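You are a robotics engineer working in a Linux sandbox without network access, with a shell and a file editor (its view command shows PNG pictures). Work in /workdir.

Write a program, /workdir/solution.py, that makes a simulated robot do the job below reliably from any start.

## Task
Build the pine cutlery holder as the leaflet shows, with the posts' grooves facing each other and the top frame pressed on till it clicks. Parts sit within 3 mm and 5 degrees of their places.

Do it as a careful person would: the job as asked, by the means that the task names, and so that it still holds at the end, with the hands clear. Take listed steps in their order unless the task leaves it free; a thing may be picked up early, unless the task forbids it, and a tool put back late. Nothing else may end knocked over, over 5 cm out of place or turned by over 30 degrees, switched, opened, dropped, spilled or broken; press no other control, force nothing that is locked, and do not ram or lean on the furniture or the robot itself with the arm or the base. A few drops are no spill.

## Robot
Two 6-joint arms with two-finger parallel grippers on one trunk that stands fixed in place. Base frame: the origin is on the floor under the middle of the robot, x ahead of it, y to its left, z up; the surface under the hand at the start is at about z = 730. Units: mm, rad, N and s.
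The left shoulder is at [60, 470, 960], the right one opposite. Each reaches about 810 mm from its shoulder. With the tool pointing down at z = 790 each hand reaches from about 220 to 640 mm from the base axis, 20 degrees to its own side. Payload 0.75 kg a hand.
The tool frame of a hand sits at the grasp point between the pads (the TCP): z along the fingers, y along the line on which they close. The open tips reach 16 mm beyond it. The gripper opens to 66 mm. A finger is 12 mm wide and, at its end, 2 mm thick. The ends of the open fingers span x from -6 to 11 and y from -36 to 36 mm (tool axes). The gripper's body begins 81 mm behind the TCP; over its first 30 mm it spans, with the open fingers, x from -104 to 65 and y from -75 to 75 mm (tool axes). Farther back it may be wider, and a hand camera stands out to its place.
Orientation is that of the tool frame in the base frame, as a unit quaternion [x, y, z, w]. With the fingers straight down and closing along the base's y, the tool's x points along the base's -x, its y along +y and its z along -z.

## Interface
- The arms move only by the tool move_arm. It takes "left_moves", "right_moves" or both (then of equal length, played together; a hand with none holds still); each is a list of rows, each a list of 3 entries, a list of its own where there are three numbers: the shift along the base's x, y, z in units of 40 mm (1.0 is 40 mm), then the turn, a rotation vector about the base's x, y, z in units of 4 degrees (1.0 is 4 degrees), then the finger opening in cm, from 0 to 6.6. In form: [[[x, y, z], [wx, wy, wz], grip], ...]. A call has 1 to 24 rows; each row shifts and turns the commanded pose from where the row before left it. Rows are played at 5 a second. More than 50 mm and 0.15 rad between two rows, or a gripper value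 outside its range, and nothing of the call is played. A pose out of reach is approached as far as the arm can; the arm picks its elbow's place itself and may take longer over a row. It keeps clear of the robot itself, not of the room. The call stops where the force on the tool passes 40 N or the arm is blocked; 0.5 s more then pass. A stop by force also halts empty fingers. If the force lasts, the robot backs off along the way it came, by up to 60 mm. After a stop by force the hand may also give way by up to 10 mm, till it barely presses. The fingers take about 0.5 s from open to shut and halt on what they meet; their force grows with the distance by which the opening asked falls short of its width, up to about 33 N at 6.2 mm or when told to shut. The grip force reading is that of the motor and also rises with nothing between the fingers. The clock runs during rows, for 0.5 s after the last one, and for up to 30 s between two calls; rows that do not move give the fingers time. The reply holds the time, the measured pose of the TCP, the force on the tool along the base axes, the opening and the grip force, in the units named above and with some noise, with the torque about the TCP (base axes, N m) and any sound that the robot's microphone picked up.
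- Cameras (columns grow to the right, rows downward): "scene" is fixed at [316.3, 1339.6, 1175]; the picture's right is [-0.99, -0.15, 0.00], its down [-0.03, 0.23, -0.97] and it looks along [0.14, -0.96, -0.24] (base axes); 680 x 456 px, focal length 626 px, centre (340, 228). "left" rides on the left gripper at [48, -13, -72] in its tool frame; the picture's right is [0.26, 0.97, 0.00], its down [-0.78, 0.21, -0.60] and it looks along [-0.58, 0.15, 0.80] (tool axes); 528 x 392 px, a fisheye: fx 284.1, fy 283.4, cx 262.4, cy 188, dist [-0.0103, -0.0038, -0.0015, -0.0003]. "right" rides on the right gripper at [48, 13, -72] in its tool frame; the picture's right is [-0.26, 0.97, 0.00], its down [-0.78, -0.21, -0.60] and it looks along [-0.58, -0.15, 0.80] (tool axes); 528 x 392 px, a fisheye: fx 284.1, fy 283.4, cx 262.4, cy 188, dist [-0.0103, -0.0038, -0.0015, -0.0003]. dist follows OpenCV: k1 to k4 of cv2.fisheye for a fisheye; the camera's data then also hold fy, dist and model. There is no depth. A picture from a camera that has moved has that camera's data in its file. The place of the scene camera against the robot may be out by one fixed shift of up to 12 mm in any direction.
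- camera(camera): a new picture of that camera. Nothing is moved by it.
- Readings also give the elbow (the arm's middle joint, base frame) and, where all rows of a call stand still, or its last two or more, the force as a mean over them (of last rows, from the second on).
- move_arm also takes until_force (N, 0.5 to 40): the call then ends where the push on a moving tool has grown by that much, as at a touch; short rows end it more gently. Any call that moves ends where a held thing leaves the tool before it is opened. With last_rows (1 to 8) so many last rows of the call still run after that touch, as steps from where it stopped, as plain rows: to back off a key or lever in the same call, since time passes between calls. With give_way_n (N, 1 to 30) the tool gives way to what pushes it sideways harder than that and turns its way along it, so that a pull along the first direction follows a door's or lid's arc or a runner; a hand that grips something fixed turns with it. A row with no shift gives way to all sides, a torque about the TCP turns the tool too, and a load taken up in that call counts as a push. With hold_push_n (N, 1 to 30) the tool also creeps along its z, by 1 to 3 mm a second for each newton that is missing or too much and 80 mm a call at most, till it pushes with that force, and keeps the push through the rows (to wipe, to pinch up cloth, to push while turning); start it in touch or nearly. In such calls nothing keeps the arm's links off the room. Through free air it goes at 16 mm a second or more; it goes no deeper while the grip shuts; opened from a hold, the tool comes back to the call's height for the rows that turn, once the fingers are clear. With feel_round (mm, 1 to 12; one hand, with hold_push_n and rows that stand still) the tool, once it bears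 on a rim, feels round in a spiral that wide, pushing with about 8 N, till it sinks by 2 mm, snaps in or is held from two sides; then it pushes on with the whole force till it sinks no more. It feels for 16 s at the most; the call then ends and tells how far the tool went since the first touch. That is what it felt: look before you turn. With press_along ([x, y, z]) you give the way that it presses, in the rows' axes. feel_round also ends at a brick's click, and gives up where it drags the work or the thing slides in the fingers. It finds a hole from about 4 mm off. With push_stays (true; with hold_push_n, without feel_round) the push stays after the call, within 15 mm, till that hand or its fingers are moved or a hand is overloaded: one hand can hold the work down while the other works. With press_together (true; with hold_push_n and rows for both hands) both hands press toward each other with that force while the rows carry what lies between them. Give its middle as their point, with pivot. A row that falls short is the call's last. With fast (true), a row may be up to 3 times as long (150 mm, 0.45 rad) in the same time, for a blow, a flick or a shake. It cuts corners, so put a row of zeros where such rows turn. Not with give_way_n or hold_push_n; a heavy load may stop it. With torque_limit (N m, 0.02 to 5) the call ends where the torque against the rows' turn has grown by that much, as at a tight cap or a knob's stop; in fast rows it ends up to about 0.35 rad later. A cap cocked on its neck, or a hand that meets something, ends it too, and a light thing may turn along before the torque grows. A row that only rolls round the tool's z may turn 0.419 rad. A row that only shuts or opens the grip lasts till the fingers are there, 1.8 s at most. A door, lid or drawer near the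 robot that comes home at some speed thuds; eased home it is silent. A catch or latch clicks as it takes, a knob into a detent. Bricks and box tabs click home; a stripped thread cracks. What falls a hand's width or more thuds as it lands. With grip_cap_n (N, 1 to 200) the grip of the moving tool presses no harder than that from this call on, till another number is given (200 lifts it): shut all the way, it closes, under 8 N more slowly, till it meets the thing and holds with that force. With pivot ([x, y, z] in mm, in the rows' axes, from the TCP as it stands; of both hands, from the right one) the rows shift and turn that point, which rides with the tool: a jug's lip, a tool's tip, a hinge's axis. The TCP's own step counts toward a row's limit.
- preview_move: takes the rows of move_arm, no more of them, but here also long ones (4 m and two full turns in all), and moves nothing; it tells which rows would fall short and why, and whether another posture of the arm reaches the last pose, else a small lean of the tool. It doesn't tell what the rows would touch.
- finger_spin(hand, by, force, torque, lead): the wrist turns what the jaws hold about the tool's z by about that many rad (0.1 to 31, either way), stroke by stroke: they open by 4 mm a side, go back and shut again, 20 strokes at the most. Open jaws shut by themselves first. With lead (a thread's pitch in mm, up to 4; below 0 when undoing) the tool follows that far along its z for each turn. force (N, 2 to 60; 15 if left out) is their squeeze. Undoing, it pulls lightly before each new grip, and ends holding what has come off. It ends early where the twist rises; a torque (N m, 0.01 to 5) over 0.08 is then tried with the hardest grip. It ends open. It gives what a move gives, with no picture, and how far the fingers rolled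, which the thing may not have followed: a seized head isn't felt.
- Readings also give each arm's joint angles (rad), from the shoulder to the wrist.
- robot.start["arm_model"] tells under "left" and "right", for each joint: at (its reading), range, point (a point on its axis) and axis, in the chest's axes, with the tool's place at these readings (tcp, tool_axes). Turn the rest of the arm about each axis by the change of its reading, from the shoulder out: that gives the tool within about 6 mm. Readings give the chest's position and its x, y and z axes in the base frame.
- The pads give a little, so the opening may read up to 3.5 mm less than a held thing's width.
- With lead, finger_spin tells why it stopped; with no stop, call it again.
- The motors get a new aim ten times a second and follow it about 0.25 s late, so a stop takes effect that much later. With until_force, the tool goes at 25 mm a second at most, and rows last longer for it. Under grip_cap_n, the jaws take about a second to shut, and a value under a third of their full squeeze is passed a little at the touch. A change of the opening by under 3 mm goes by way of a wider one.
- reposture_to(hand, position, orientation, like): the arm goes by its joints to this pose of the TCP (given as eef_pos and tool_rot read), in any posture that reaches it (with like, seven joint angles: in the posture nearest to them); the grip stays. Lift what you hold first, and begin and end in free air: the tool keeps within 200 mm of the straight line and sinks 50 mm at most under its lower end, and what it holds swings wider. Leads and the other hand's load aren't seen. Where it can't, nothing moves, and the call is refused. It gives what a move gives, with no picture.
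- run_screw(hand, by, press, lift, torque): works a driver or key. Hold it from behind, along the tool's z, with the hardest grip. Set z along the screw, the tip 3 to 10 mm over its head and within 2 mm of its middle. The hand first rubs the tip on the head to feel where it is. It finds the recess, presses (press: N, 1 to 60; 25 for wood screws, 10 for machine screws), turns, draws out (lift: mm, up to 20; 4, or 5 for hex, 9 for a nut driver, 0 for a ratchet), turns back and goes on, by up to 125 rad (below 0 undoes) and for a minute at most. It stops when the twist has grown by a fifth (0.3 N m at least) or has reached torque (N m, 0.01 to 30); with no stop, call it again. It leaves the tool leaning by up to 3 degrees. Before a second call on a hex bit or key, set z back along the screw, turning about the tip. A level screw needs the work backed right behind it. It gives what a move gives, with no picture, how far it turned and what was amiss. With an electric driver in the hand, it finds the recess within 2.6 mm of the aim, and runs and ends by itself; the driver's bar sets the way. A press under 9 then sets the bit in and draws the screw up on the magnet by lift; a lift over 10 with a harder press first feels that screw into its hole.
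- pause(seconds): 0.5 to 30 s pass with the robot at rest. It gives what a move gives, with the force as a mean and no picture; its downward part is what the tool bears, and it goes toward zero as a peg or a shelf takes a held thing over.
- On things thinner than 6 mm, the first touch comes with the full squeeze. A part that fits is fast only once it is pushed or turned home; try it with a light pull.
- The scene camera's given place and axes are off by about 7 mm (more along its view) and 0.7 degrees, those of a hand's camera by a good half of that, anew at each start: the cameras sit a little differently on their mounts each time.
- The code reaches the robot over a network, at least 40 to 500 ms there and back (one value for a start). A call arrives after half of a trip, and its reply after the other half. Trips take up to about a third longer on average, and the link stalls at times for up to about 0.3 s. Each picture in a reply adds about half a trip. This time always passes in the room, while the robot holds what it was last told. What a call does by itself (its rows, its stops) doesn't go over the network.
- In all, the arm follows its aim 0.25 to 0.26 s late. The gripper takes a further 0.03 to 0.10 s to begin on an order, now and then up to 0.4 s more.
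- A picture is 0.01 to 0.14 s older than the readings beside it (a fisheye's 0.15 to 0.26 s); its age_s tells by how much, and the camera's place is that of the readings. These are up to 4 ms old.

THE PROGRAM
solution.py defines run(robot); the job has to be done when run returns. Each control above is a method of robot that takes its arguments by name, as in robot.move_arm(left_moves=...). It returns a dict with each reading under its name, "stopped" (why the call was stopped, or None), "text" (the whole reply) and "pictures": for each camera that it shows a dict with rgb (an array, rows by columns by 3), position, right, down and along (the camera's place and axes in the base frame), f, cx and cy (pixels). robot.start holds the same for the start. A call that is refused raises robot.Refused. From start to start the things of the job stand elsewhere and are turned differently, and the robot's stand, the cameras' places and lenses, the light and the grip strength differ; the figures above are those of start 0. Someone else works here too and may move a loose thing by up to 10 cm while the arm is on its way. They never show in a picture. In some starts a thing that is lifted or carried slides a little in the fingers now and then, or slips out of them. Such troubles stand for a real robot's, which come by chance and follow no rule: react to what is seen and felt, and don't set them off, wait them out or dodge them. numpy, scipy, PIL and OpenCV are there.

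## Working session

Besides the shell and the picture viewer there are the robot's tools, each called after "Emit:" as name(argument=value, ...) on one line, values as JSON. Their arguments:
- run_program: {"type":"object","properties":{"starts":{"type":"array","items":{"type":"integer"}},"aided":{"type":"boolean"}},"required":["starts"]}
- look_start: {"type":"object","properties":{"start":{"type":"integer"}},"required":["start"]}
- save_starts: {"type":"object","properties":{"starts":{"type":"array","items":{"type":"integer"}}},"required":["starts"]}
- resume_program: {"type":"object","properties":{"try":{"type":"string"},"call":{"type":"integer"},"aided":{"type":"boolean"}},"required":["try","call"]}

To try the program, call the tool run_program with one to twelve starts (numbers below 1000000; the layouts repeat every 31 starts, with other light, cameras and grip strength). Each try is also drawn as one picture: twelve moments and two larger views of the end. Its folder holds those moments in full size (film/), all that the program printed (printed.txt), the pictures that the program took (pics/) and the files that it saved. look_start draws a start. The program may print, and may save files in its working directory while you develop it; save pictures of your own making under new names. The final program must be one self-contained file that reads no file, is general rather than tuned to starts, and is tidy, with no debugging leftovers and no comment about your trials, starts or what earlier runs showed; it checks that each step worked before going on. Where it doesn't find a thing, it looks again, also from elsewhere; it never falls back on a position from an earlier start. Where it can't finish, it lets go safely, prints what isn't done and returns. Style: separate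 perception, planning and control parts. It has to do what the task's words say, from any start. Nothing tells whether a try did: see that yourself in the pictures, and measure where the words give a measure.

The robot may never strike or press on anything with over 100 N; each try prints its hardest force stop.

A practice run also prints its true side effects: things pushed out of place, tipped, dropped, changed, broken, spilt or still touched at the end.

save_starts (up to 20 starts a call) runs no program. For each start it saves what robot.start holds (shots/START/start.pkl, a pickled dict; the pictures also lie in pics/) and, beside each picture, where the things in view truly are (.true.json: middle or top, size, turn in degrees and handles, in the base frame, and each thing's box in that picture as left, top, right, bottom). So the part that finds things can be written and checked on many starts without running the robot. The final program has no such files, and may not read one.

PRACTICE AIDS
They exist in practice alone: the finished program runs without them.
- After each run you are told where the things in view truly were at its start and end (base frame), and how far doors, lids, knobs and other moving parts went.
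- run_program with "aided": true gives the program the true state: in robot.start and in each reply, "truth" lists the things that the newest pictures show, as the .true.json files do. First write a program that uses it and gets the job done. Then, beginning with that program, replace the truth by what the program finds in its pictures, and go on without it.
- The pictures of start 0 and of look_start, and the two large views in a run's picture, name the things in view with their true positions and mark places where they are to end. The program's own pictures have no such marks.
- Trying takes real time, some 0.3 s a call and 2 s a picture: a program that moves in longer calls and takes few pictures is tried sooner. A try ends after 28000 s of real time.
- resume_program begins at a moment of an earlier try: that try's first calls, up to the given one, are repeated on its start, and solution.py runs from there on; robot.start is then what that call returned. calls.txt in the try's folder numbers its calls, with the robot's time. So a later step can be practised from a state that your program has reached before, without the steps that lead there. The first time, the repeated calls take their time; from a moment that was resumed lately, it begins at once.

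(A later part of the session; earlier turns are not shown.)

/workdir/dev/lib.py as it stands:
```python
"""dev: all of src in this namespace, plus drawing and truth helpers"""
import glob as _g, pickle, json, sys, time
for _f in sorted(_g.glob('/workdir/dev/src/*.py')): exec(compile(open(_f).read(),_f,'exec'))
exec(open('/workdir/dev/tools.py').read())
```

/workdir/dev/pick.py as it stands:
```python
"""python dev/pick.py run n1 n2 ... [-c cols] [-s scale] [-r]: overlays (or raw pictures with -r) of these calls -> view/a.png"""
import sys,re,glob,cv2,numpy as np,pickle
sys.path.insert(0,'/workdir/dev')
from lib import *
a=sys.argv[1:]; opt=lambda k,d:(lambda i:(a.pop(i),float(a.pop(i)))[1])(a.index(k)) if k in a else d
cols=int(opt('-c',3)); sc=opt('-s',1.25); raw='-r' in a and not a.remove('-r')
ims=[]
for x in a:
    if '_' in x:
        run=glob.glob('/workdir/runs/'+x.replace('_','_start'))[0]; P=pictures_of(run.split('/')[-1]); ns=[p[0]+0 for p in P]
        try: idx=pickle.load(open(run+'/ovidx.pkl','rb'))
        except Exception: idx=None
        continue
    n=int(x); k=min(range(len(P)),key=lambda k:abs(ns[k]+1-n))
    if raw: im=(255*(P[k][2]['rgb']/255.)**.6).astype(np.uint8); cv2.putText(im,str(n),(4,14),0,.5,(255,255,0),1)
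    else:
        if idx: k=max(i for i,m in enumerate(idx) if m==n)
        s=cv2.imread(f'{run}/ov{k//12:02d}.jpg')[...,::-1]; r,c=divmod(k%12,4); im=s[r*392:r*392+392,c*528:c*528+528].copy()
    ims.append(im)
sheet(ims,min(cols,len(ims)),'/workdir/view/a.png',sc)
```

```bash
cd /workdir/dev; cat src/e_control.py; cat hooks.py | head -150
```

```text
# ======================================================================================
# Control
# ======================================================================================

STIFFNESS = np.array([60, 240, 220, 45, 70, 12]) * 1e3      # N mm for each rad that a joint is pushed aside
FRICTION = np.array([4, 11, 7, 2, 1.5, 3.5]) * 1e-3         # rad by which a joint trails its aim
LEVERS = np.array([500, 500, 400, 280, 280, 230])           # about how many mm the hand moves for each rad
SLACK = 13.0                                                # mm of command that friction swallows between down and up
NO_FORCE = np.zeros(3)


class Trouble(Exception):
    """A step went wrong in a way that may be put right by trying anew."""


def sag(side, joints):
    """How far the arm's weight turns each joint from its aim."""
    tool, axes, _ = arm_chain(side, joints)
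    hand = axes @ np.cross(tool[:3, 2], -Z)
    fore, upper = np.sin(joints[1] + joints[2]), np.sin(joints[1] + .197)
    return 1e-3 * np.array([0, 17 * upper + 10 * fore, 8 * fore + 4 * hand[2], 6 * hand[3], 8 * hand[4], 0])


def command_for(side, joints, way=0.0, force=NO_FORCE):
    """The command that holds the soft joints at these readings, as they move that way and the fingertips push."""
    tool, axes, points = arm_chain(side, joints)
    give = np.cross(axes, carry(tool, 16 * Z) - points) @ force / STIFFNESS
    return tool_at(side, joints + FRICTION * way - sag(side, joints) + give)


def correction(miss, count, guided):
    """How much of a dab's miss (a shift and a turn) to make up for, after so many dabs before it.

    Small misses are partly chance and count less; tilts too small for the arm are left out. Within a
    gate, a large miss is more likely due to a touch than to the arm.
    """
    if guided:
        most = np.array([1.5, 1, 2, DEG, DEG, .5 * DEG])
        miss = np.clip(miss, -most, most)
    gains = np.clip(np.maximum(1 / (1.25 + count), np.abs(miss) / (2.8, 2.8, 4, 2 * DEG, 2 * DEG, 1.5 * DEG)), .4, .9)
    return gains * miss * (np.abs(miss) > (0, 0, 0, .7 * DEG, .7 * DEG, 0))


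class Hands:
    """Moves the arms by poses as they truly are, and takes their pictures.

    The robot takes steps of its command and never tells the command itself, so that is kept here and
    set right by where the arms come to rest.
    """

    def __init__(self, robot, scene):
        self.robot, self.scene, self.reply = robot, scene, robot.start
        self.command = {side: command_for(side, scene.joints[side]) for side in SIDES}
        self.grip, self.white = dict.fromkeys(SIDES, 66.0), dict.fromkeys(SIDES)
        self.clicks = 0

    def call(self, name, **arguments):
        try:
            self.reply = getattr(self.robot, name)(**arguments)
        except self.robot.Refused as refusal:
            raise Trouble(f'{name} was refused ({refusal})') from refusal
        self.scene.joints = {side: read_joints(self.reply, side) for side in SIDES}
        self.clicks += 'snap' in self.reply['text'] or 'click' in self.reply['text']

    def picture(self, side):
        picture = Picture(self.robot.camera(camera=side)['pictures'][side], self.reply, side, self.white[side])
        self.white[side] = picture.white
        self.scene.take_in(picture)
        return picture

    def width(self, side):
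        return self.reply[side + '_grip_width']

    def upthrust(self, side):
        return self.reply[side + '_contact_force'][2]

    def readings_for(self, side, tool):
        return joints_for(side, tool) - self.scene.offsets[side]

    # ---- rows

    def rows_to(self, side, target):
        """The rows of move_arm that take the command to a pose, rounded as the robot rounds them."""
        command = self.command[side]
        shift, spin = target[:3, 3] - command[:3, 3], turn_vector(target[:3, :3] @ command[:3, :3].T)
        count = int(1 + max(np.linalg.norm(shift) / 48, np.linalg.norm(spin) / .145))
        shift, spin = np.round(shift / count, 1), np.round(spin / count, 4)
        self.command[side] = pose(command[:3, 3] + count * shift, turn(count * spin) @ command[:3, :3])
        return [[(shift / 40).tolist(), (spin / (4 * DEG)).tolist(), self.grip[side] / 10]] * count

    def play(self, side, *legs):
        """Plays lists of commands, in as few calls as will not break a list in two."""
        batches = [[]]
        for leg in legs:
            rows = [row for target in leg for row in self.rows_to(side, target)]
            if batches[-1] and len(batches[-1]) + len(rows) > 24:
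                batches.append([])
            batches[-1] += rows
        try:
            for rows in [batch[start:start + 24] for batch in batches for start in range(0, len(batch), 24)]:
                self.call('move_arm', **{side + '_moves': rows})
                if self.reply['stopped'] or 'out of reach' in self.reply['text']:
                    raise Trouble(f"the {side} arm's move ended early: {self.reply['stopped'] or 'out of reach'}")
        except Trouble:
            self.command[side] = tool_at(side, self.scene.joints[side])
            raise

    def set_grip(self, side, opening):
        """Opens or shuts the fingers; once more from where the arm stands if it is too strained for that."""
        self.grip[side] = opening
        try:
            self.play(side, [self.command[side]])
        except Trouble:
            self.play(side, [self.command[side]])

    # ---- moves through the air

    def reposture(self, side, tool):
        """A move by the robot's own planner, after which the command is known for certain."""
        joints = self.readings_for(side, tool)
        command = command_for(side, joints)
        self.call('reposture_to', hand=side, position=command[:3, 3].tolist(), like=np.insert(joints, 2, 0).tolist(),
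                  orientation=Rotation.from_matrix(command[:3, :3]).as_quat().tolist())
        self.command[side] = command

    def paced(self, side, tools, speed):
        """Readings along a way through the poses that starts and ends softly, by about so many mm a row."""
        joints = np.array([self.readings_for(side, tool) for tool in tools])
        marks = np.r_[0, np.cumsum(np.abs(np.diff(joints, axis=0) * LEVERS).max(1) + 1e-6)]
        stations = (1 - np.cos(np.linspace(0, np.pi, int(2.9 + marks[-1] / speed))[1:])) / 2 * marks[-1]
        return np.array([np.interp(stations, marks, column) for column in joints.T]).T

    def follow(self, side, *legs, force=NO_FORCE, learn=.7):
        """Takes the joints along lists of readings, leading each in the way that it has to go."""
        commands, last, way = [], self.scene.joints[side], np.zeros(6)
        for leg in legs:
            commands.append([])
            for joints in leg:
                moving = np.abs(joints - last) * LEVERS > .6
                way, last = np.where(moving, np.sign(joints - last), way), np.where(moving, joints, last)
                commands[-1].append(command_for(side, joints, way, force))
        commands[-1] += 2 * commands[-1][-1:] + [command_for(side, joints, .3 * way, force)]
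        self.play(side, *commands)
        missed = learn * np.abs(way) * (self.scene.joints[side] - joints)
        self.command[side] = self.command[side] @ invert(tool_at(side, joints)) @ tool_at(side, joints + missed)

    def glide(self, side, tool, speed=15.0, **options):
        start = self.scene.pose(side)
        self.follow(side, self.paced(side, [blend(start, tool, share) for share in np.linspace(0, 1, 6)], speed), **options)

    def hang(self, side):
        """How far below the TCP the fingers or what they hold may reach."""
        return max([25.0] + [self.scene.pose(side)[2, 3] - carry(self.scene.pose(body), body.shape.skin)[:, 2].min()
                             for body in self.scene.bodies() if body.parent == side])

    def rise(self, side):
        tool = self.scene.pose(side)
        self.follow(side, self.paced(side, self.way_up(side, tool), 8))

    def way_up(self, side, tool):
        """Poses from this one up to where the hand and its load pass over all that stands on the table."""
        return [lifted(side, tool, height) for height in np.linspace(0, max(0, TRAVEL_Z + self.hang(side) - tool[2, 3]), 6)]

    def travel(self, side, tool):
        up, down = self.way_up(side, self.scene.pose(side)), self.way_up(side, tool)
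        legs = [leg for leg in (up, [up[-1], down[-1]], down[::-1]) if leg[0] is up[-1] or leg[0][2, 3] != leg[-1][2, 3]]
        self.follow(side, *[self.paced(side, leg, 28) for leg in legs])

    # ---- moves in touch

    @staticmethod
    def approach(side, target, lift=DAB_LIFT):
        """The commands by which a dab comes to its target from so far above: swinging in, then straight down."""
        run_up = about_z(bearing(side, target[:3, 3])) @ (-12, -9, 0)
        falls = np.linspace(0, lift, int(1 + lift / 2.1))
        return [pose(target[:3, 3] + (lift - fall) * Z + swing * run_up, about_z(1.2 * DEG * swing) @ target[:3, :3])
                for fall, swing in zip(falls, np.maximum(0, 1 - falls / SLACK) ** 1.5)]

    def dab_command(self, side, tool):
        """The command with which a dab should end at this pose."""
        joints, lead = self.readings_for(side, tool), np.zeros(6)
        for step in np.diff(joints_for(side, np.array(2 * self.approach(side, tool_at(side, joints)))), axis=0):
            lead = np.clip(lead + step, -FRICTION, FRICTION)
        return command_for(side, joints, lead / FRICTION)

    def dab(self, side, tool, lift):
        """Goes up, swings out and in again, and comes slowly down to a pose.

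        Friction then acts alike each time, so that the miss of one dab corrects the next.
        """
        way = self.approach(side, self.dab_command(side, tool), lift)
        up = raised(self.command[side], way[0][2, 3] - self.command[side][2, 3])
        self.play(side, [up, up] + way)

    def creep(self, side, tool):
        """Goes on down from a dab, slowly."""
        start, target = self.command[side], self.dab_command(side, tool)
        shares = np.linspace(0, 1, int(2 + np.linalg.norm(offset(start, target)[:3]) / 1.7))[1:]
        self.play(side, [blend(start, target, share) for share in shares])

    def wiggle(self, side, point):
        """Turns the command to and fro about the plumb line through a point."""
        self.play(side, [pose(point) @ upright(0, 0, 0, angle * DEG) @ pose(-point) @ self.command[side] for angle in (2, 4, 0, -4, -2, 0)])

    def shift_height(self, side, change, speed=4.0, aside=0.0):
        """Moves the command straight up or down, or a little aslant."""
        shares = np.linspace(0, 1, int(2 + abs(change) / speed))[1:]
        self.play(side, [pose(share * (change * Z + aside)) @ self.command[side] for share in shares])


# dev instrumentation: logging, overlays, checkpoints
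import os, traceback
_print=print
def print(*a,**k):
    if 'file' not in k and a and isinstance(a[0],str) and not a[0].startswith('['):
        log(*a); Dev.line+=f' <{Dev.robot.n}:{a[0].replace("Setback: ","").replace("The holder is built, and its top frame has clicked on.","OK").replace("the ","")}>'; return
    _print(*a,**k)
def extra(o): return [l[:150] for l in o['text'].split('\n') if l.strip() and not l.startswith(('left_','right_','time','chest','left joints','right joints')) and 'stops so far' not in l]
class Dev: idx=[]; amounts=[]; dz=''; line=''; ims=[]; sheets=0; robot=None; job=None; quiet=open('detail.txt','w')
def log(*a): print(f"[{Dev.robot.n} t{Dev.job.hands.reply['time']:.0f}]",*a,file=Dev.quiet,flush=True)
def say(*a): log(*a); print(f"[{Dev.robot.n} t{Dev.job.hands.reply['time']:.0f}]",*a)
def f6(v): return ' '.join(f'{x:.2f}' for x in np.r_[v[:3],v[3:]/DEG])
def flush_ims(force=False):
    if len(Dev.ims)>=12 or (force and Dev.ims): sheet(Dev.ims,4,f'ov{Dev.sheets:02d}.jpg'); Dev.sheets+=1; Dev.ims=[]
def hook(cls,name,after=None,before=None):
    f=getattr(cls,name)
    def g(self,*a,**k):
        if before: before(self,*a,**k)
        r=f(self,*a,**k)
        if after: after(self,r,*a,**k)
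        return r
    setattr(cls,name,g)
def sup(S,p,b): r,e,t=S.support(p,b); return f'{b.name}:{r}/{e:.2f}/{t:.2f}'
def shoot(j,text):
    Dev.ims.append(draw(j.scene,Dev.pic,1,text=f'{Dev.robot.n} {text}')); Dev.idx.append(Dev.robot.n); flush_ims()
hook(Hands,'picture',lambda h,r,side:setattr(Dev,'pic',r))
hook(Scene,'let_move',lambda S,r,b,a:Dev.amounts.append(f'{b.name[0]}{a:.0f}'))
def took(): a=','.join(Dev.amounts); Dev.amounts=[]; return a
def a_inspect(j,r,side,body):
    who=sys._getframe(2).f_code.co_name.replace('is_home','release'); shoot(j,who); log('look',who,f'ov{Dev.sheets}',r,sup(j.scene,Dev.pic,body),sup(j.scene,Dev.pic,body.root()),took(),*([f'pitch {offset(j.kit.slots[body],body.local)[4]/DEG:.1f} proud {offset(j.kit.slots[body],body.local)[2]:.1f}'] if who=='release' and body.parent is j.kit.base else []))
hook(Job,'inspect',a_inspect)
def hook_always(cls,name,after,before=None):
    f=getattr(cls,name)
    def g(self,*a,**k):
        if before: before(self,*a,**k)
        try: return f(self,*a,**k)
        finally: after(self,*a,**k)
    setattr(cls,name,g)
def a_hold(j,t,picture=None):
    if picture is None: shoot(j,'hold'); log('look pick held',f6(offset(PADS,t.part.local@t.grasp@PADS)),sup(j.scene,Dev.pic,t.part),took())
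hook_always(Job,'check_hold',a_hold)
def a_locate(S,r,p,body,*a,**k):
    log('locate',body.name,r,*([f6(offset(pose(),S.pose(body))),sup(S,p,body)] if r else [])); shoot(Dev.job,f'locate {body.name} {r}')
hook(Scene,'locate',a_locate)
def a_watch(j,t,*a,**k):
    o=j.hands.reply; r=Dev.pic; shoot(j,'watch')
    log(' ',sys._getframe(2).f_code.co_name,Dev.dz,f'h {j.height(t):.1f}','seen',f6(j.miss(t)),'| read',Dev.read,'| held',f6(offset(pose(8*Z),t.part.local@t.grasp@pose(8*Z))),'| F',np.round(o[t.side+'_contact_force']),f'{j.scene.merit(r,[t.part]):.2f} {j.scene.merit(r,j.scene.family(j.kit.base)):.2f}',took())
hook_always(Job,'watch',a_watch,lambda j,t,*a,**k:setattr(Dev,'read',' '.join(f'{x:.1f}' for x in j.miss(t)[:3])))
fb=lambda b:f'({b[0,3]:.0f},{b[1,3]:.0f},{yaw_of(b)/DEG:.0f})'
def b_push(j,push,side,tools): checkpoint(j); b=j.kit.base.local; Dev.line+=f' P{side[0]}{lean_of(tools[0])}'; log('== push',side,lean_of(tools[0]),'at',push.point[:2],fb(b),'->',fb(b@push.motion[-1]))
hook(Job,'push_base',None,b_push)
def b_slide(j,t,way): b_fit(j,t); Dev.line+=f' [S{t.side[0]}{lean_of(t.grasp)}{t.place.name[0]}]'; log('== slide',fb(way[0]),'->',fb(way[-1]))
hook(Job,'slide_base',lambda j,r,t,way:log('slid to',fb(j.kit.base.local),'final',f6(offset(t.slot,t.part.local))),b_slide)
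def b_fit(j,t): checkpoint(j); Dev.t=t; Dev.dz=''; Dev.dabs=Dev.tries=0; log('==',t.place.name,t.side,t.part.name,'lean',lean_of(t.grasp),'at',t.grasp[:3,3].round(),'slot',t.slot[:2,3],f'cost {t.cost:.1f}',f'tip {offset(t.grasp,t.pickup)[3:]/DEG}'); Dev.line+=' T'*(not np.allclose(t.grasp,t.pickup))
def a_fit(j,r,t): Dev.line+='' if abs(h:=Dev.pitch)<6 else f' ~{h:.0f}'; Dev.line+=f' {t.place.name[0]}{t.side[0]}{lean_of(t.grasp)}:{Dev.dabs}'+(f'b{Dev.tries}' if Dev.tries else ''); log('fitted',t.place.name,'dabs',Dev.dabs,'blocked',Dev.tries,'final',f6(offset(t.slot,t.part.local)),sup(j.scene,Dev.pic,t.part))
hook(Job,'fit_part',a_fit,b_fit)
hook(Job,'is_home',lambda j,r,t:setattr(Dev,'line',Dev.line+('' if r else f' proud{j.miss(t)[2]:.0f}')))
hook(Job,'let_go',None,lambda j,t:setattr(Dev,'pitch',offset(PADS,t.part.local@t.grasp@PADS)[4]/DEG))
hook(Hands,'wiggle',lambda *a:(setattr(Dev,'dz','wiggle'),setattr(Dev,'line',Dev.line+' W')))
hook(Hands,'dab',lambda *a:(setattr(Dev,'dabs',Dev.dabs+1),setattr(Dev,'dz',''),log('  dab',f6(Dev.job.miss(Dev.t)))))
hook(Aim,'blocked_at',lambda *a:(setattr(Dev,'tries',Dev.tries+1),log('   blocked',a[2].height,'mates',carry(nudge(a[4]),a[0].place.mates)[:,2].round(1),'-> aim',a[0].point*(1,1,1/DEG))))
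hook(Hands,'creep',lambda *a:setattr(Dev,'dz',''))
hook(Hands,'shift_height',lambda h,r,side,c,*a,**k:setattr(Dev,'dz',f'dz {c:.1f}'))
hook(Hands,'set_grip',lambda h,r,side,o: o==0 and log('shut',h.width(side),h.reply[side+'_grasp_force']))
PLACES=sum(LEAFLET,[])
def checkpoint(j):
    if j.held: return
    S=j.scene; nm=lambda p:p.name if isinstance(p,Body) else p
    pickle.dump(dict(nodes=[(nm(n.parent),n.local,n.known) for n in S.nodes],S={k:v for k,v in vars(S).items() if k in('joints','joints_seen','offsets','covariance')},
        H={k:v for k,v in vars(j.hands).items() if k not in('robot','scene','reply')},filled={PLACES.index(p):b.name for p,b in j.kit.filled.items()},
        P={k:v for k,v in vars(j.planner).items() if k not in('kit','scene','failures')},J={k:v for k,v in vars(j).items() if k not in('scene','hands','kit','planner','held','inside','doing')},time=j.hands.reply['time'],n=Dev.robot.n),open(f'cp{Dev.robot.n}.pkl','wb'))
def load_checkpoint(j,fn):
    d=pickle.load(open(fn,'rb')); S=j.scene; B={n.name:n for n in S.nodes}
    for n,(p,l,k) in zip(S.nodes,d['nodes']): n.parent,n.local,n.known=B.get(p,p),l,k
    vars(S).update(d['S']); vars(j.hands).update(d['H']); vars(j).update(d['J']); j.kit.filled={PLACES[i]:B[n] for i,n in d['filled'].items()}
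    for b in j.kit.racks:
        if b.parent in j.kit.boards: j.kit.shelve(b)
    for p,b in j.kit.filled.items(): j.kit.settle(p,min(p.slots,key=lambda own:np.abs(own-b.local)[:3,:3].sum()),b)
    j.planner=Planner(j.kit); vars(j.planner).update(d['P']); return d
class Spy2(Spy):
    def __getattr__(self,name):
        f=getattr(self.r,name)
        def g(**a):
            o=f(**a); self.n+=1; self.log.append((name,a,{k:v for k,v in o.items() if k!='pictures'}))
            if name!='camera' and (extra(o) or o['stopped']): log('   !',o['stopped'] or '',extra(o)); Dev.line+=' !'+';'.join(e.replace('heard: ','')[:50] for e in extra(o))
            return o
        return g
def run(robot):
    Dev.robot=robot=Spy2(robot); robot.log=[]; Dev.job=j=Job(robot); t=time.time()
    try:
        if robot.start['time']>1:
            d=load_checkpoint(j,open('/workdir/dev/resume.txt').read().strip()); robot.n=d['n']; say('resumed',d['time'])
            for nm in('recover',): setattr(j,nm,lambda nm=nm:delattr(j,nm))
        globals().get('experiment',Job.build)(j)
    except Exception: say(traceback.format_exc()[-900:])
    finally: flush_ims(True); robot.dump(); pickle.dump(Dev.idx,open('ovidx.pkl','wb')); say(Dev.line,f'| cpu {time.process_time():.0f}s')
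```

```bash
cd /workdir/dev; sed -n 1,330p src/c_perception.py
```

```text
# ======================================================================================
# Perception
# ======================================================================================


def read_joints(reply, side):
    return joints_for(side, pose(reply[side + '_eef_pos'], Rotation.from_quat(reply[side + '_tool_rot']).as_matrix()))


class Picture:
    """One picture of a hand's camera, with the arms' readings at that moment."""

    def __init__(self, data, reply, side, white=None):
        self.side, self.rgb = side, data['rgb']
        self.focal, self.centre = np.array([data['f'], data['fy']]), np.array([data['cx'], data['cy']])
        self.distortion = data['dist']
        self.joints = {s: read_joints(reply, s) for s in SIDES}
        self.opening = {s: reply[s + '_grip_width'] for s in SIDES}
        self.smooth = cv2.GaussianBlur(self.rgb.astype(np.float32), (0, 0), .6)
        self.white = self.table_colour() if white is None else white
        self.open = self.clear = np.ones(self.rgb.shape[:2], bool)
        self.cues = {}

    def chroma(self):
        light = np.log(cv2.GaussianBlur(self.smooth, (0, 0), .8) + 4)
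        return np.dstack([light[..., 0] - light[..., 1], light[..., 1] - light[..., 2]])

    def table_colour(self):
        """The chroma of the bright yellowish table top, against which the camera's colour cast is taken out."""
        chroma, green = self.chroma(), self.smooth[..., 1]
        yellowish = chroma[..., 1] > .18
        return np.median(chroma[yellowish & (green >= np.percentile(green[yellowish], 50))], axis=0) \
            if yellowish.mean() > .05 else None

    def project(self, points):
        """Pixels of points in the camera's frame."""
        off_axis = np.hypot(points[..., 0], points[..., 1]) + 1e-9
        angle = np.arctan2(off_axis, points[..., 2])
        square, k = np.minimum(angle * angle, 2), self.distortion
        radius = angle * (1 + square * (k[0] + square * (k[1] + square * (k[2] + square * k[3]))))
        return points[..., :2] * (radius / off_axis)[..., None] * self.focal + self.centre

    def cells(self, pixels):
        height, width = self.clear.shape
        return np.clip(pixels[..., 1] + .5, 0, height - 1).astype(int), np.clip(pixels[..., 0] + .5, 0, width - 1).astype(int)

    def beside(self, pieces):
        """The pixels that are clear of the picture's rim and of these convex pieces (in the camera's frame)."""
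        covered = np.zeros(self.clear.shape, np.uint8)
        for piece in pieces:
            points = between_corners(piece, 7)
            points = points[points[:, 2] > .2 * np.linalg.norm(points, axis=1)]
            if len(points) > 2:
                cv2.fillConvexPoly(covered, cv2.convexHull(self.project(points).round().astype(np.int32)), 1)
        covered[[0, -1]] = covered[:, [0, -1]] = 1
        rows, columns = np.indices(covered.shape)
        covered[np.hypot(columns - self.centre[0], rows - self.centre[1]) > 290] = 1
        return cv2.dilate(covered, np.ones((7, 7))) == 0

    def cue_maps(self, blur):
        """Per pixel: how strongly and which way an edge runs (2 maps), and how like each material it is (-1 to 1)."""
        if 0 not in self.cues:
            light = np.log(self.smooth + 12)
            gx, gy = cv2.Sobel(light, -1, 1, 0) / 8, cv2.Sobel(light, -1, 0, 1) / 8
            energy = (gx * gx + gy * gy).sum(2) + .035 ** 2
            chroma = self.chroma() - (self.white if self.white is not None else (.07, .32))
            yellow = chroma[..., 1]
            red = chroma[..., 0] - .24 * yellow
            ramp = lambda value, width: np.clip(value / width, -1, 1)
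            pine = np.minimum.reduce([ramp(red - .018, .015), ramp(.1 - red, .03), ramp(yellow + .08, .05)])
            grey = np.minimum(ramp(-.05 - red, .025), ramp(-.18 - yellow, .06))
            maps = [(gy * gy - gx * gx).sum(2) / energy, -2 * (gx * gy).sum(2) / energy,
                    pine, ramp(red - .1, .03), grey]
            self.cues[0] = np.dstack(maps).astype(np.float32)
        if blur not in self.cues:
            self.cues[blur] = cv2.GaussianBlur(self.cues[0] * self.clear[..., None], (0, 0), blur, borderType=cv2.BORDER_CONSTANT)
            self.cues[blur][..., :2] *= np.sqrt(blur)
        return self.cues[blur]

    def likeness(self, marks, frames, blur):
        """How well the picture bears out the marks, for each of the frames that carry them into the camera's."""
        points, directions, spots, materials = marks
        maps, frames = self.cue_maps(blur), frames.astype(np.float32)
        pixels = self.project(carry(frames, points))
        run = self.project(carry(frames, points + directions)) - pixels
        u, v, edge = run[..., 0], run[..., 1], maps[self.cells(pixels)]
        length = np.hypot(u, v) + 1e-6
        along = (edge[..., 0] * (u * u - v * v) + edge[..., 1] * 2 * u * v) / length
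        return along.sum(1) / length.sum(1) + .5 * maps[self.cells(self.project(carry(frames, spots))) + (1 + materials,)].mean(1)

    def find_edges(self, points, directions, runs, reach, strong=12):
        """For each run of points (in the camera's frame), how far across it the picture's edge lies.

        Returns each run's first index, its middle, the pixels that it moves across itself for each mm
        along the camera's axes, the edge's offset in pixels, and how plain that edge is (0 to 1).
        """
        pixels = self.project(points)
        along = self.project(points + .1 * directions) - pixels
        length = np.linalg.norm(along, axis=1)
        along /= length[:, None] + 1e-9
        across = along[:, ::-1] * (-1, 1)
        gains = np.stack([((self.project(points + .05 * axis) - pixels) * across).sum(1) / .05 for axis in np.eye(3)], 1)
        stations = np.arange(-reach - 1.5, reach + 1.6, .5)
        profile = 0
        for shift in (-.7, .7):
            grid = (pixels + shift * along)[:, None] + stations[:, None] * across[:, None]
            profile += cv2.remap(self.smooth, grid.astype(np.float32), None, cv2.INTER_CUBIC, borderMode=cv2.BORDER_REPLICATE) / 2
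        first = np.flatnonzero(np.r_[True, np.diff(runs) != 0])
        count = np.diff(np.r_[first, len(runs)])
        mean = lambda values: (np.add.reduceat(values, first).T / count).T
        profile = np.maximum(mean(profile), 1)
        slope = np.linalg.norm(profile[:, 2:] - profile[:, :-2], axis=2)
        stations = stations[2:-2]
        peaks = (slope[:, 1:-1] >= slope[:, 2:]) & (slope[:, 1:-1] > slope[:, :-2])
        merit = peaks * np.minimum(slope[:, 1:-1], strong) * np.exp(-.5 * (stations / (.6 * reach)) ** 2)
        best, rows = merit.argmax(1), np.arange(len(first))
        before, top, after = (slope[rows, best + k] for k in range(3))
        shifts = stations[best] + .25 * (before - after) / np.minimum(before - 2 * top + after, -1e-6)
        plain = (merit.max(1) > 0) * np.clip((top - 2) / 6, 0, 1) * np.minimum(mean(length) * count * 4, 1)
        return first, mean(points), mean(gains), shifts, plain


class Body:
    """Something with a pose: in the room (no parent), on another body, or on a hand (parent 'left' or 'right').

    A body that is held by its parent stays near a home pose; its play is the covariance about that.
    """

    def __init__(self, name, shape, slot):
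        self.name, self.shape, self.slot = name, shape, slice(slot, slot + 6)
        self.parent, self.local, self.known = None, np.eye(4), False
        self.home = self.play = None

    def root(self):
        return self.parent.root() if isinstance(self.parent, Body) else self


def spread(shift, height, tilt, yaw):
    """Standard deviations of a pose in its own frame, from mm and degrees."""
    return np.array([shift, shift, height, tilt * DEG, tilt * DEG, yaw * DEG])


SLIP = np.array([.1, .02, .14, .07 * DEG, .2 * DEG, .04 * DEG])     # how a part moves between the pads, in their frame
SLIDING = np.array([1, 0, 1, 0, 1, 0])                              # which of those motions last; the pads undo the others


class Scene:
    """Where everything is, kept by a Kalman filter that is fed with the edges in the hands' pictures.

    Besides the bodies' poses it keeps what the arms' readings miss: an offset for each joint, which
    drifts as the arm moves, and the way each camera sits on its hand.
    """

    def __init__(self, joints):
        self.joints, self.joints_seen = dict(joints), dict(joints)
        self.offsets = {side: np.zeros(6) for side in SIDES}
        self.offset_slot = {side: slice(6 * k, 6 * k + 6) for k, side in enumerate(SIDES)}
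        self.covariance = np.diag(np.tile([.01, .012, .015, .04, .04, .05], 2) ** 2)
        self.nodes, self.random = [], np.random.default_rng(0)
        self.cameras = {side: self.add(side + ' camera', None) for side in SIDES}
        for side, camera in self.cameras.items():
            self.put(camera, side, camera_mount(side), spread(3, 4.5, .35, .45))

    # ---- bookkeeping

    def add(self, name, shape):
        self.nodes.append(Body(name, shape, len(self.covariance)))
        self.covariance = np.pad(self.covariance, (0, 6))
        self.loosen(self.nodes[-1], np.ones(6))
        return self.nodes[-1]

    def put(self, body, parent, local, deviations, tied=False):
        body.parent, body.local, body.known = parent, local, True
        body.home, body.play = (local, np.diag(np.square(deviations))) if tied else (None, None)
        self.covariance[body.slot] = self.covariance[:, body.slot] = 0
        self.loosen(body, deviations)

    def loosen(self, body, deviations):
        self.covariance[body.slot, body.slot] += np.diag(np.square(deviations) + 1e-10)

    def grip(self, body, side, grasp):
        """Takes a body to be in a hand by about this grasp, centred and squared by the pads."""
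        self.put(body, side, self.slid(invert(grasp), invert(self.pose(side)) @ self.pose(body)), np.zeros(6), tied=True)
        body.play = self.slip(body, (.5, .3, .5, .3 * DEG, .8 * DEG, .3 * DEG))
        self.covariance[body.slot, body.slot] += body.play

    @staticmethod
    def slid(local, towards):
        """A held body's pose after sliding between the pads as near as it can to another."""
        return PADS @ nudge(offset(PADS, towards @ invert(local) @ PADS) * SLIDING) @ invert(PADS) @ local

    @staticmethod
    def slip(body, deviations):
        """The covariance of a held body's pose for deviations in the pads' frame."""
        motion = twists_of(invert(body.local) @ PADS) * deviations
        return motion @ motion.T

    def let_move(self, body, amount):
        """Allows for a body having slid between the pads; or on the table, with the readings being farther off too."""
        if body.parent in SIDES:
            self.covariance[body.slot, body.slot] += self.slip(body, np.minimum(amount, (99, 10, 99, 10, 99, 10)) * SLIP)
        else:
            self.loosen(body, amount * spread(.3, 0, 0, .22))

    def let_swing(self, body, pivot, angle):
        """Allows for a body having turned on the table about a point of its own."""
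        motion = twists_of(pose(pivot))[:, 5] * angle
        self.covariance[body.slot, body.slot] += np.outer(motion, motion)

    def rattle(self, share=.25):
        """Forgets a share of what is known of held bodies' poses beyond that they are near their homes."""
        kept = np.sqrt(1 - share)
        for body in [body for body in self.nodes if body.home is not None]:
            body.local = blend(body.home, body.local, kept)
            self.covariance[body.slot] *= kept
            self.covariance[:, body.slot] *= kept
            self.covariance[body.slot, body.slot] += share * body.play

    def let_drift(self, side, amount):
        """Allows for an arm's offsets having changed as on a way of so many rad."""
        slot = self.offset_slot[side]
        self.covariance[slot, slot] += np.diag(np.square([.001, .002, .002, .003, .003, .003]) * amount)

    def forget(self, body):
        body.known = False

    def bodies(self):
        return [body for body in self.nodes if body.shape and body.known and body.root().known]

    def family(self, head):
        return [body for body in self.bodies() if body is head or body.parent is head]

    def save(self):
        return dict(self.offsets), [(node.parent, node.local, node.known) for node in self.nodes], self.covariance.copy()

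    def restore(self, saved, step=None):
        """Goes back to saved poses, or to those moved by a step of the filter's state."""
        step = np.zeros(len(self.covariance)) if step is None else step
        self.offsets = {side: saved[0][side] + step[self.offset_slot[side]] for side in SIDES}
        for node, (parent, local, known) in zip(self.nodes, saved[1]):
            node.parent, node.local, node.known = parent, local @ nudge(step[node.slot]), known
        self.covariance = saved[2].copy()

    def pose(self, node, joints=None):
        """The true pose of a body or of a hand's tool."""
        if node is None:
            return np.eye(4)
        if node in SIDES:
            return tool_at(node, (joints or self.joints)[node] + self.offsets[node])
        return self.pose(node.parent, joints) @ node.local

    def twists(self, node, joints):
        """How each entry of the filter's state moves a body or a tool."""
        if isinstance(node, Body):
            result = self.twists(node.parent, joints)
            result[:, node.slot] = twists_of(self.pose(node, joints))
            return result
        result = np.zeros((6, len(self.covariance)))
        if node:
            _, axes, points = arm_chain(node, joints[node] + self.offsets[node])
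            result[:, self.offset_slot[node]] = np.c_[np.cross(points, axes), axes].T
        return result

    def sighting(self, picture, body):
        """A body's pose in a picture's camera frame, and how the filter's state moves it there."""
        camera = self.cameras[picture.side]
        to_camera = invert(self.pose(camera, picture.joints))
        motion = twists_of(to_camera) @ (self.twists(body, picture.joints) - self.twists(camera, picture.joints))
        return to_camera @ self.pose(body, picture.joints), motion

    # ---- what a picture should show

    def take_in(self, picture):
        """Allows for what may have changed since the last picture, and masks the grippers."""
        self.rattle()
        for side in SIDES:
            self.let_drift(side, np.linalg.norm(picture.joints[side] - self.joints_seen[side]) + .02)
        self.joints_seen = dict(picture.joints)
        self.mask(picture)

    def mask(self, picture):
        """Marks which pixels are clear of the other hand (open), and of the camera's own fingers too (clear)."""
        side, other = picture.side, OTHER[picture.side]
        to_camera = invert(self.pose(self.cameras[side], picture.joints))
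        own, others = ([carry(to_camera @ self.pose(hand, picture.joints), piece) for piece in pieces] for hand, pieces in (
            (side, gripper_pieces(picture.opening[side])[0]), (other, sum(gripper_pieces(picture.opening[other]), []))))
        picture.open = picture.beside(others)
        picture.clear, picture.cues = picture.open & picture.beside(own), {}

    def in_sight(self, picture, body, points):
        """The indices of those points on a body that the picture should show."""
        camera = self.cameras[picture.side]
        eye = self.pose(camera, picture.joints)
        points = carry(self.pose(body, picture.joints), points)
        seen = carry(invert(eye), points)
        cells = picture.cells(picture.project(seen))
        index = np.flatnonzero(picture.open[cells])
        index = index[picture.clear[cells][index] | ~fingers_hide(camera.local[:3, 3], carry(camera.local, seen[index]), picture.opening[picture.side])]
        for other in self.bodies():
            if len(index):
                to_other = invert(self.pose(other, picture.joints))
                index = index[~other.shape.hides(carry(to_other, eye[:3, 3]), carry(to_other, points[index]))]
        return index

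    def runs_in_sight(self, picture, bodies):
        return sum(len(set(body.shape.run[self.in_sight(picture, body, body.shape.points)])) for body in bodies)

    def marks(self, picture, bodies, frame, count=250, only_in_sight=True):
        """A sample of the bodies' edges and spots in the given frame, for Picture.likeness."""
        columns = [], [], [], []
        for body in bodies:
            shape, place = body.shape, invert(frame) @ self.pose(body, picture.joints)
            edges, spots = ((self.in_sight(picture, body, points) if only_in_sight else np.flatnonzero(points[:, 2] > 6.5))
                            for points in (shape.points, shape.spots))
            values = (carry(place, shape.points[edges]), shape.directions[edges] @ place[:3, :3].T,
                      carry(place, shape.spots[spots]), shape.spot_materials[spots])
            for column, value in zip(columns, values):
                column.append(value)
        points, directions, spots, materials = (np.concatenate(column) for column in columns)
        if min(len(points), len(spots)) < 8:
            return None
        some, few = self.random.permutation(len(points))[:count], self.random.permutation(len(spots))[:count]
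        return points[some].astype(np.float32), directions[some].astype(np.float32), spots[few].astype(np.float32), materials[few]

    # ---- fitting

    def rough_step(self, picture, bodies, step, covariance):
        """Where bodies that move as one may be too far off for the edge fit, searches the picture for them.

        The search keeps to what the covariance allows. Returns the step and covariance that result.
```

```bash
cd /workdir/dev; sed -n 330,590p src/c_perception.py
```

```text
        The search keeps to what the covariance allows. Returns the step and covariance that result.
        """
        eye = self.pose(self.cameras[picture.side], picture.joints)
        marks = self.marks(picture, bodies, eye)
        if marks is None:
            return step, covariance
        middle = pose(marks[0].mean(0))
        motion = twists_of(invert(middle)) @ self.sighting(picture, bodies[0])[1]
        doubt = motion @ covariance @ motion.T + 1e-10 * np.eye(6)
        mean, scatter = np.zeros(6), 2 * doubt
        for attempt in range(14):
            trials = self.random.multivariate_normal(mean, scatter, 500 if attempt < 3 else 200, method='cholesky')
            frames = middle @ nudge(trials) @ invert(middle)
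            wander = np.linalg.norm(picture.project(carry(frames[:40], marks[0][:40])).std(0), axis=1).mean()
            if wander < (2.0 if attempt == 0 else .8):
                break
            merit = picture.likeness(marks, frames, 6 if wander > 12 else 3 if wander > 4 else 1.5)
            merit -= .004 * (trials @ np.linalg.inv(doubt) * trials).sum(1)
            best = trials[np.argsort(-merit)[:25]]
            mean, scatter = best.mean(0), .8 * np.cov(best.T) + .2 * scatter
        if attempt == 0:
            return step, covariance
        gain = covariance @ motion.T @ np.linalg.inv(doubt)
        return step + gain @ mean, covariance - .98 * gain @ doubt @ gain.T

    def edge_rows(self, picture, body, index, reach):
        """The filter's measurements for some of a body's edge points: Jacobian, offsets, plainness, precision."""
        shape = body.shape
        frame, motion = self.sighting(picture, body)
        first, middles, gains, offsets, plain = picture.find_edges(
            carry(frame, shape.points[index]), shape.directions[index] @ frame[:3, :3].T, shape.run[index], reach)
        lines = shape.line[index][first]
        variance = (.2 ** 2 + .1 ** 2 * (gains ** 2).sum(1)) * (1 + .4 * np.bincount(lines)[lines])
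        return np.c_[gains, np.cross(middles, gains)] @ motion, offsets, plain, 1 / variance

    def finger_rows(self, picture, reach):
        """The same for the edges of the camera's own open fingers, which tell how it sits on the hand."""
        points, directions, _ = finger_outline(picture.opening[picture.side])
        camera = self.cameras[picture.side]
        frame = invert(camera.local)
        _, middles, gains, offsets, plain = picture.find_edges(
            carry(frame, points), directions @ frame[:3, :3].T, np.arange(len(points)) // 2, reach, strong=60)
        jacobian = np.zeros((len(offsets), len(self.covariance)))
        jacobian[:, camera.slot] = -np.c_[gains, np.cross(middles, gains)]
        return jacobian, offsets, plain, np.full(len(offsets), 1 / .7 ** 2)

    def settle(self, measure, reaches, step=None):
        """The filter's update, repeated with a shrinking reach while the model closes in on the edges."""
        saved, prior = self.save(), np.linalg.inv(self.covariance)
        step = np.zeros(len(prior)) if step is None else step
        for reach in reaches:
            self.restore(saved, step)
            rows = measure(reach)
            if not rows:
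                return
            jacobian, offsets, plain, precision = (np.concatenate(column) for column in zip(*rows))
            wanted = offsets + jacobian @ step
            for width in (.6, .35, .25, .25):
                weights = plain * precision / (1 + ((wanted - jacobian @ step) / (width * reach + .2)) ** 2) ** 2
                information = prior + jacobian.T @ (jacobian * weights[:, None])
                step = np.linalg.solve(information, jacobian.T @ (weights * wanted))
        self.restore(saved, step)
        covariance = np.linalg.inv(information)
        self.covariance = (covariance + covariance.T) / 2

    def fit(self, picture, bodies):
        """Brings the estimate in line with what the picture shows of these bodies."""
        saved, step, covariance = self.save(), np.zeros(len(self.covariance)), self.covariance
        for root in sorted({body.root() for body in bodies}, key=lambda root: (np.trace(covariance[root.slot, root.slot]), root.name)):
            step, covariance = self.rough_step(picture, [body for body in bodies if body.root() is root], step, covariance)
            self.restore(saved, step)
        shown = {body: self.in_sight(picture, body, body.shape.points) for body in bodies}
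        self.restore(saved)
        self.settle(lambda reach: [self.edge_rows(picture, body, index, reach) for body, index in shown.items() if len(index) > 3],
                    (5, 3, 2, 2), step)

    def fit_mount(self, picture):
        """Finds how the camera sits on its hand from the dark fingers' outline. Tells whether that was plain to see."""
        saved, camera = self.save(), self.cameras[picture.side]
        points, directions, inside = finger_outline(picture.opening[picture.side])
        outward = np.cross(directions, points - camera.local[:3, 3])
        outward *= (np.sign((outward * (points - inside)).sum(1)) / np.linalg.norm(outward, axis=1))[:, None]
        shifts = np.array(list(itertools.product(np.arange(-18, 18.1, 1.5), repeat=3)))
        light = cv2.GaussianBlur(np.log(picture.smooth.mean(2) + 12), (0, 0), 1.5)
        beyond, within = (light[picture.cells(picture.project(carry(invert(camera.local), points + s * outward) - shifts[:, None]))]
                          for s in (1.2, -1.2))
        step = np.zeros(len(self.covariance))
        step[camera.slot][:3] = shifts[np.clip(beyond - within, -.3, .3).mean(1).argmax()]
        self.settle(lambda reach: [self.finger_rows(picture, reach)], (7, 5, 3, 2), step)
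        _, offsets, plain, _ = self.finger_rows(picture, 3)
        found = ((np.abs(offsets) < 1.5) & (plain > .1)).mean() > .7
        if not found:
            self.restore(saved)
        self.mask(picture)
        return found

    def support(self, picture, body):
        """How many runs of the body's edges are in sight, the share of their length that is found, and of its colour."""
        shape, frame = body.shape, self.sighting(picture, body)[0]
        edges, spots = self.in_sight(picture, body, shape.points), self.in_sight(picture, body, shape.spots)
        cells = picture.cells(picture.project(carry(frame, shape.spots[spots])))
        tint = (picture.cue_maps(0)[cells + (1 + shape.spot_materials[spots],)] > 0).sum() / max(len(spots), 1)
        if len(edges) <= 3:
            return 0, 0.0, tint
        _, offsets, plain, _ = self.edge_rows(picture, body, edges, 2)
        ends = [picture.project(carry(frame, shape.points[edges] + k * shape.directions[edges])) for k in (0, 1)]
        lengths = np.bincount(np.unique(shape.run[edges], return_inverse=True)[1], np.linalg.norm(ends[1] - ends[0], axis=1))
        return len(offsets), np.average(np.clip((1.3 - np.abs(offsets)) / .8, 0, 1) * (plain > .1), weights=np.minimum(lengths, 20)), tint

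    def merit(self, picture, bodies):
        """The share of the bodies' edges in sight that the picture shows, less if the colours disagree."""
        runs, edges, tint = np.array([self.support(picture, body) for body in bodies]).T
        return (runs @ edges - np.maximum(0, .5 * runs.sum() - runs @ tint)) / max(runs.sum(), 16)

    def shows(self, picture, body):
        """Whether the picture bears out the body; None if too little of it should be in sight."""
        runs, edges, tint = self.support(picture, body)
        return None if runs < 12 else bool(edges > .45 and edges + min(tint, .7) > 1.05)

    def track(self, picture, head, amounts, focus=None, origin=None):
        """Fits a thing and what stands on it, allowing it to have moved by ever greater amounts till it fits well.

        Last of all it starts again from the origin, if one is given. The focus counts as much as all else.
        Tells whether the picture bears the thing out, and changes nothing if not; None if little is in sight.
        """
        before, family, outcomes = self.save(), self.family(head), []
        runs = self.runs_in_sight(picture, family)
        judged = [family] + ([[focus]] if focus and self.runs_in_sight(picture, [focus]) >= 16 else [])
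        tries = [(head.local, amount) for amount in amounts] + [(origin, amounts[-1])] * (origin is not None)
        for start, amount in tries if runs >= 16 else tries[:1]:
            self.restore(before)
            head.local = start
            self.let_move(head, amount)
            if head.parent is None and outcomes:
                self.let_drift(picture.side, (amount / 4) ** 2)
            self.fit(picture, family)
            merit = np.mean([self.merit(picture, bodies) for bodies in judged])
            handicap = (.03 + 1 / max(runs, 1)) * len(outcomes) + .05 * bool(outcomes and head.parent in SIDES)
            outcomes.append((merit - handicap, merit, amount, self.save()))
            if merit > (.7 if head.parent is None or len(outcomes) > 1 else .9):
                break
        _, merit, amount, outcome = max(outcomes, key=lambda outcome: outcome[0])
        if runs >= 16 and merit < .39:
            self.restore(before)
            return False
        self.restore(outcome)
        if head.parent in SIDES and amount >= 4:
            head.home = self.slid(head.home, head.local)
        return True if runs >= 16 else None

    def candidates(self, picture, body, centre, radius, yaws, count=4):
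        """The likeliest upright poses of a body, with what stands on it, within a square about a centre."""
        self.put(body, None, pose(), np.ones(6))
        marks = self.marks(picture, self.family(body), pose(), 120, only_in_sight=False)
        grid, to_camera = body.shape.size / 11, invert(self.pose(self.cameras[picture.side], picture.joints))
        steps = np.arange(-radius, radius + 1, grid)
        frames = np.array([[upright(0, 0, centre[2], yaw)] for yaw in yaws]).repeat(len(steps) ** 2, axis=1)
        frames[..., :2, 3] = np.array(list(itertools.product(steps, steps))) + centre[:2]
        merits = np.concatenate([picture.likeness(marks, to_camera @ batch, round(grid / 3)) for batch in frames])
        frames, best = np.concatenate(frames), []
        for _ in range(count):
            best.append(frames[merits.argmax()])
            alike = np.abs(frames[:, :2, 0] @ best[-1][:2, 0]) > np.cos(25 * DEG)
            merits[alike & (np.linalg.norm(frames[:, :2, 3] - best[-1][:2, 3], axis=1) < 3 * grid)] = -np.inf
        return best

    def locate(self, picture, body, centre, radius, yaws):
        """Searches for a body that stands about level near the centre. Tells whether the picture bears it out."""
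        saved, outcomes = self.save(), []
        tilt = 2.5 if body.shape is FRAME else .1
        for candidate in self.candidates(picture, body, centre, radius, yaws):
            self.restore(saved)
            self.put(body, None, candidate, spread(body.shape.size / 18, .2 + tilt, tilt, 5))
            self.fit(picture, self.family(body))
            runs, edges, tint = np.array([self.support(picture, member) for member in self.family(body)]).T
            merit = runs @ (edges + tint) / max(runs.sum(), 70)
            if merit > 1.3:
                outcomes.append((merit + self.support(picture, body)[1], self.save()))
        self.restore(max(outcomes, key=lambda outcome: outcome[0], default=(0, saved))[1])
        return bool(outcomes)


PLAY = {POST: spread(.5, .3, .3, 1.5), WIDE_PANEL: spread(.6, .3, .3, .4), NARROW_PANEL: spread(.6, .3, .3, .6), FRAME: spread(1, 2, 1, .6)}
LEAN = 1.3 * DEG


class Kit:
    """The kit's things in a scene, and which places are filled so far."""

    def __init__(self, scene):
        self.scene, self.filled, self.slots = scene, {}, {}
        self.base, self.frame = scene.add('base', BASE), scene.add('top frame', FRAME)
        self.boards = [scene.add('post board', POST_BOARD), scene.add('panel board', PANEL_BOARD)]
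        self.parts, self.racks = [self.frame], {}
        for board, rack in zip(self.boards, (POST_RACK, PANEL_RACK)):
            for shape, x, y, yaw in rack:
                self.parts.append(scene.add(f'part {len(self.parts)}', shape))
                self.racks[self.parts[-1]] = board, upright(x, y, BOARD_THICKNESS, yaw)
                self.shelve(self.parts[-1])

    def shelve(self, part):
        """Takes a part to stand in its rack; the frame to lie below where it was last."""
        if part is self.frame:
            last = self.scene.pose(part)
            self.scene.put(part, None, upright(*last[:2, 3], TABLE_Z + BOARD_THICKNESS, yaw_of(last)), spread(3, 2, 2.5, 2))
        else:
            self.scene.put(part, *self.racks[part], spread(.7, .2, .4, .7), tied=True)

    def origin(self, part):
        """The board that a spare part is on, and its pose there."""
        board = self.boards[1]
        return self.racks.get(part) or (board, invert(self.scene.pose(board)) @ self.scene.pose(part))

    def spare(self, shape):
        return [part for part in self.parts if part.shape is shape and part.known and part not in self.filled.values()]

    def steps_left(self):
        steps = [[place for place in step if place not in self.filled] for step in LEAFLET]
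        return [step for step in steps if step]

    def settle(self, place, slot, part, miss=np.zeros(6)):
        """Takes a part to be in its slot, anywhere within the play of its fit, or off it by up to a miss."""
        self.filled[place], self.slots[part] = part, slot
        self.scene.put(part, self.base, slot @ nudge(miss / 2), PLAY[part.shape] + np.abs(miss) / 2, tied=True)

    def let_lean(self, place, slot):
        """Allows for the posts at a panel's ends leaning along it: they give way to the lightest touch."""
        edges = carry(raised(slot, 20), place.mates)
        for part in self.filled.values():
            if part.shape is POST and POST.distance(carry(invert(self.slots[part]), edges)).min() < 4:
                axis = np.r_[0, 0, 0, self.slots[part][:3, :3].T @ slot[:3, 1]]
                part.play = np.maximum(part.play, np.diag(np.square(LEAN * axis)))

    def unsettle(self, part):
        self.filled = {place: other for place, other in self.filled.items() if other is not part}

    def seat(self, holder, place, slot):
        """The slot in the room, shifted and turned to suit the parts that hold it as they really stand.

        A panel is not shifted along itself, for what stands at its ends may have been pushed there by it.
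        """
        neighbours = [(self.scene.pose(part), self.slots[part], part.shape) for part in self.filled.values()]
        base = self.scene.pose(holder)
        if place.shape is POST or holder is not self.base:
            return base @ slot
        mouths, moved = carry(raised(slot, place.mouth - 1), place.mates), []
        for mouth in mouths:
            real, ideal, _ = min(neighbours, key=lambda other: other[2].distance(carry(invert(other[1]), mouth[None]))[0])
            moved.append(carry(invert(base @ slot) @ real @ invert(ideal), mouth)[:2] @ (1, 1j))
        moved = np.array(moved)
        yaw = np.angle(moved @ (place.mates[:, :2] @ (1, -1j)))
        return base @ slot @ upright(moved.mean().real * (place.shape is FRAME), moved.mean().imag, 0, yaw)
```

```bash
cd /workdir; ls -d */ | head -20; ls runs 2>/dev/null | tail -5; cat dev/d.sh; for f in $(ls -d */03[5-9]_* */04*_* 2>/dev/null); do grep -A7 "== top frame" $f/detail.txt 2>/dev/null | grep -E "shut" | head -3 | awk -v f=$f '$4>30{print f, $0}'; done
```

```text
dev/
pics/
runs/
shots/
start0/
view/
045_start295
045_start296
045_start298
045_start300
045_start303
#!/bin/bash
# dev/d.sh 031_196 from to
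f=/workdir/runs/${1/_/_start}/detail.txt
awk -v a=$2 -v b=$3 '{n=substr($1,2)+0} n>=a && n<=b' $f | grep -v "\]   dab [-0-9]" | sed 's/| read[^|]*//; s/ t[0-9]*\]/]/; s/carry_over/carry/; s/push_home/push/; s/   */ /g' | cut -c1-${4:-200}
runs/045_start296 [495 t752] shut 45.9 30.6
runs/045_start296 [495 t752] Setback: the fingers shut to 45.9 mm on the top frame.
runs/045_start296 [522 t809] shut 47.9 31.9
```

```bash
cd /workdir; grep -h "== top frame" runs/0[2-4]*/detail.txt | awk '{print $6, $10,$12,$13,$14,$15,$16}' | sort | uniq -c | sort -rn | head -20; dev/d.sh 045_296 485 545 170; grep -c . runs/045_start296/printed.txt
```

```text
     43 right 0 [ 0. 2. 23.] slot
     16 right 0 [-0. -2. 23.] slot [0.
      4 right 25 [ 0. 4. 24.] slot
      4 right 10 [ 0. 3. 23.] slot
      3 right 5 [ 0. 2. 23.] slot
      3 right 30 [ 0. 4. 25.] slot
      3 right 15 [ 0. 3. 24.] slot
      3 right 10 [-0. -3. 23.] slot [0.
      2 right 30 [ 0. 0. 32.] slot
      1 right 5 [-0. -2. 23.] slot [0.
      1 right -5 [-0. -2. 23.] slot [0.
      1 right -5 [ 0. 2. 23.] slot
[485] look release ov16 True part 7:31/0.92/0.99 base:43/0.98/0.77 b0 pitch 0.2 proud -0.1
[485] slid to (463,29,-176) final 0.00 0.00 0.00 0.00 0.00 0.00
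[485] == top frame right top frame lean 30 at [ 0. 0. 32.] slot [0. 0.] cost 2.5 tip [0. 0. 0.]
[492] look pick ov16 True top frame:107/0.77/0.87 top frame:107/0.77/0.87 t0
[494] look pick ov16 True top frame:122/0.77/0.97 top frame:122/0.77/0.97 t0
[495] shut 45.9 30.6
[495] Setback: the fingers shut to 45.9 mm on the top frame.
[503] locate post board True 523.06 346.35 729.80 0.00 0.02 -85.34 post board:88/1.00/1.00
[507] locate panel board True 503.19 -184.99 729.84 0.02 -0.02 -89.45 panel board:85/0.99/0.97
[510] locate top frame True 573.10 -248.74 736.72 -0.47 0.57 -53.21 top frame:181/0.89/0.88
[514] locate base True 460.41 31.86 730.20 -0.00 -0.03 -174.93 base:81/0.84/0.89
[514] == top frame right top frame lean 30 at [ 0. 0. 32.] slot [0. 0.] cost 2.5 tip [0. 0. 0.]
[519] look pick ov16 True top frame:108/0.79/0.88 top frame:108/0.79/0.88 t0
[521] look pick ov17 True top frame:122/0.75/0.94 top frame:122/0.75/0.94 t0
[522] shut 47.9 31.9
[522] Setback: the fingers shut to 47.9 mm on the top frame.
[530] locate post board True 520.19 344.16 729.88 -0.01 0.00 -85.08 post board:87/1.00/1.00
[534] locate panel board True 503.50 -184.72 729.50 0.01 -0.03 -89.16 panel board:84/0.99/0.97
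[537] locate top frame True 573.91 -247.94 736.48 -0.26 0.33 -52.93 top frame:181/0.88/0.87
[541] locate base True 459.12 30.95 730.30 -0.03 -0.12 -174.96 base:81/0.83/0.75
[541] == end panel left part 7 lean 0 at [ 9. 0. 78.] slot [62. 0.] cost 0.1 tip [0. 0. 0.]
[541] == slide (459,31,-175) -> (459,31,173)
[543] look pick ov17 True part 7:32/0.95/1.00 base:62/0.97/0.76 b0
[545] look pick ov17 True part 7:30/0.85/0.98 base:62/0.98/0.91 b0
1
```

```bash
cd /workdir; python dev/pick.py 045_296 492 494 510 519 521 -c 3 -s 1; ls runs/045_start296/pics | sed -n 1,3p; ls runs/045_start296/pics | grep -E "^(49|51|52)"
```

```text
000_left.json
000_left.png
000_right.json
490_right.json
490_right.png
492_right.json
492_right.png
494_right.json
494_right.png
496_right.json
496_right.png
498_right.json
498_right.png
510_left.json
510_left.png
512_left.json
512_left.png
514_left.json
514_left.png
516_left.json
516_left.png
519_left.json
519_left.png
521_left.json
521_left.png
523_left.json
523_left.png
525_left.json
525_left.png
527_left.json
527_left.png
529_left.json
529_left.png
```

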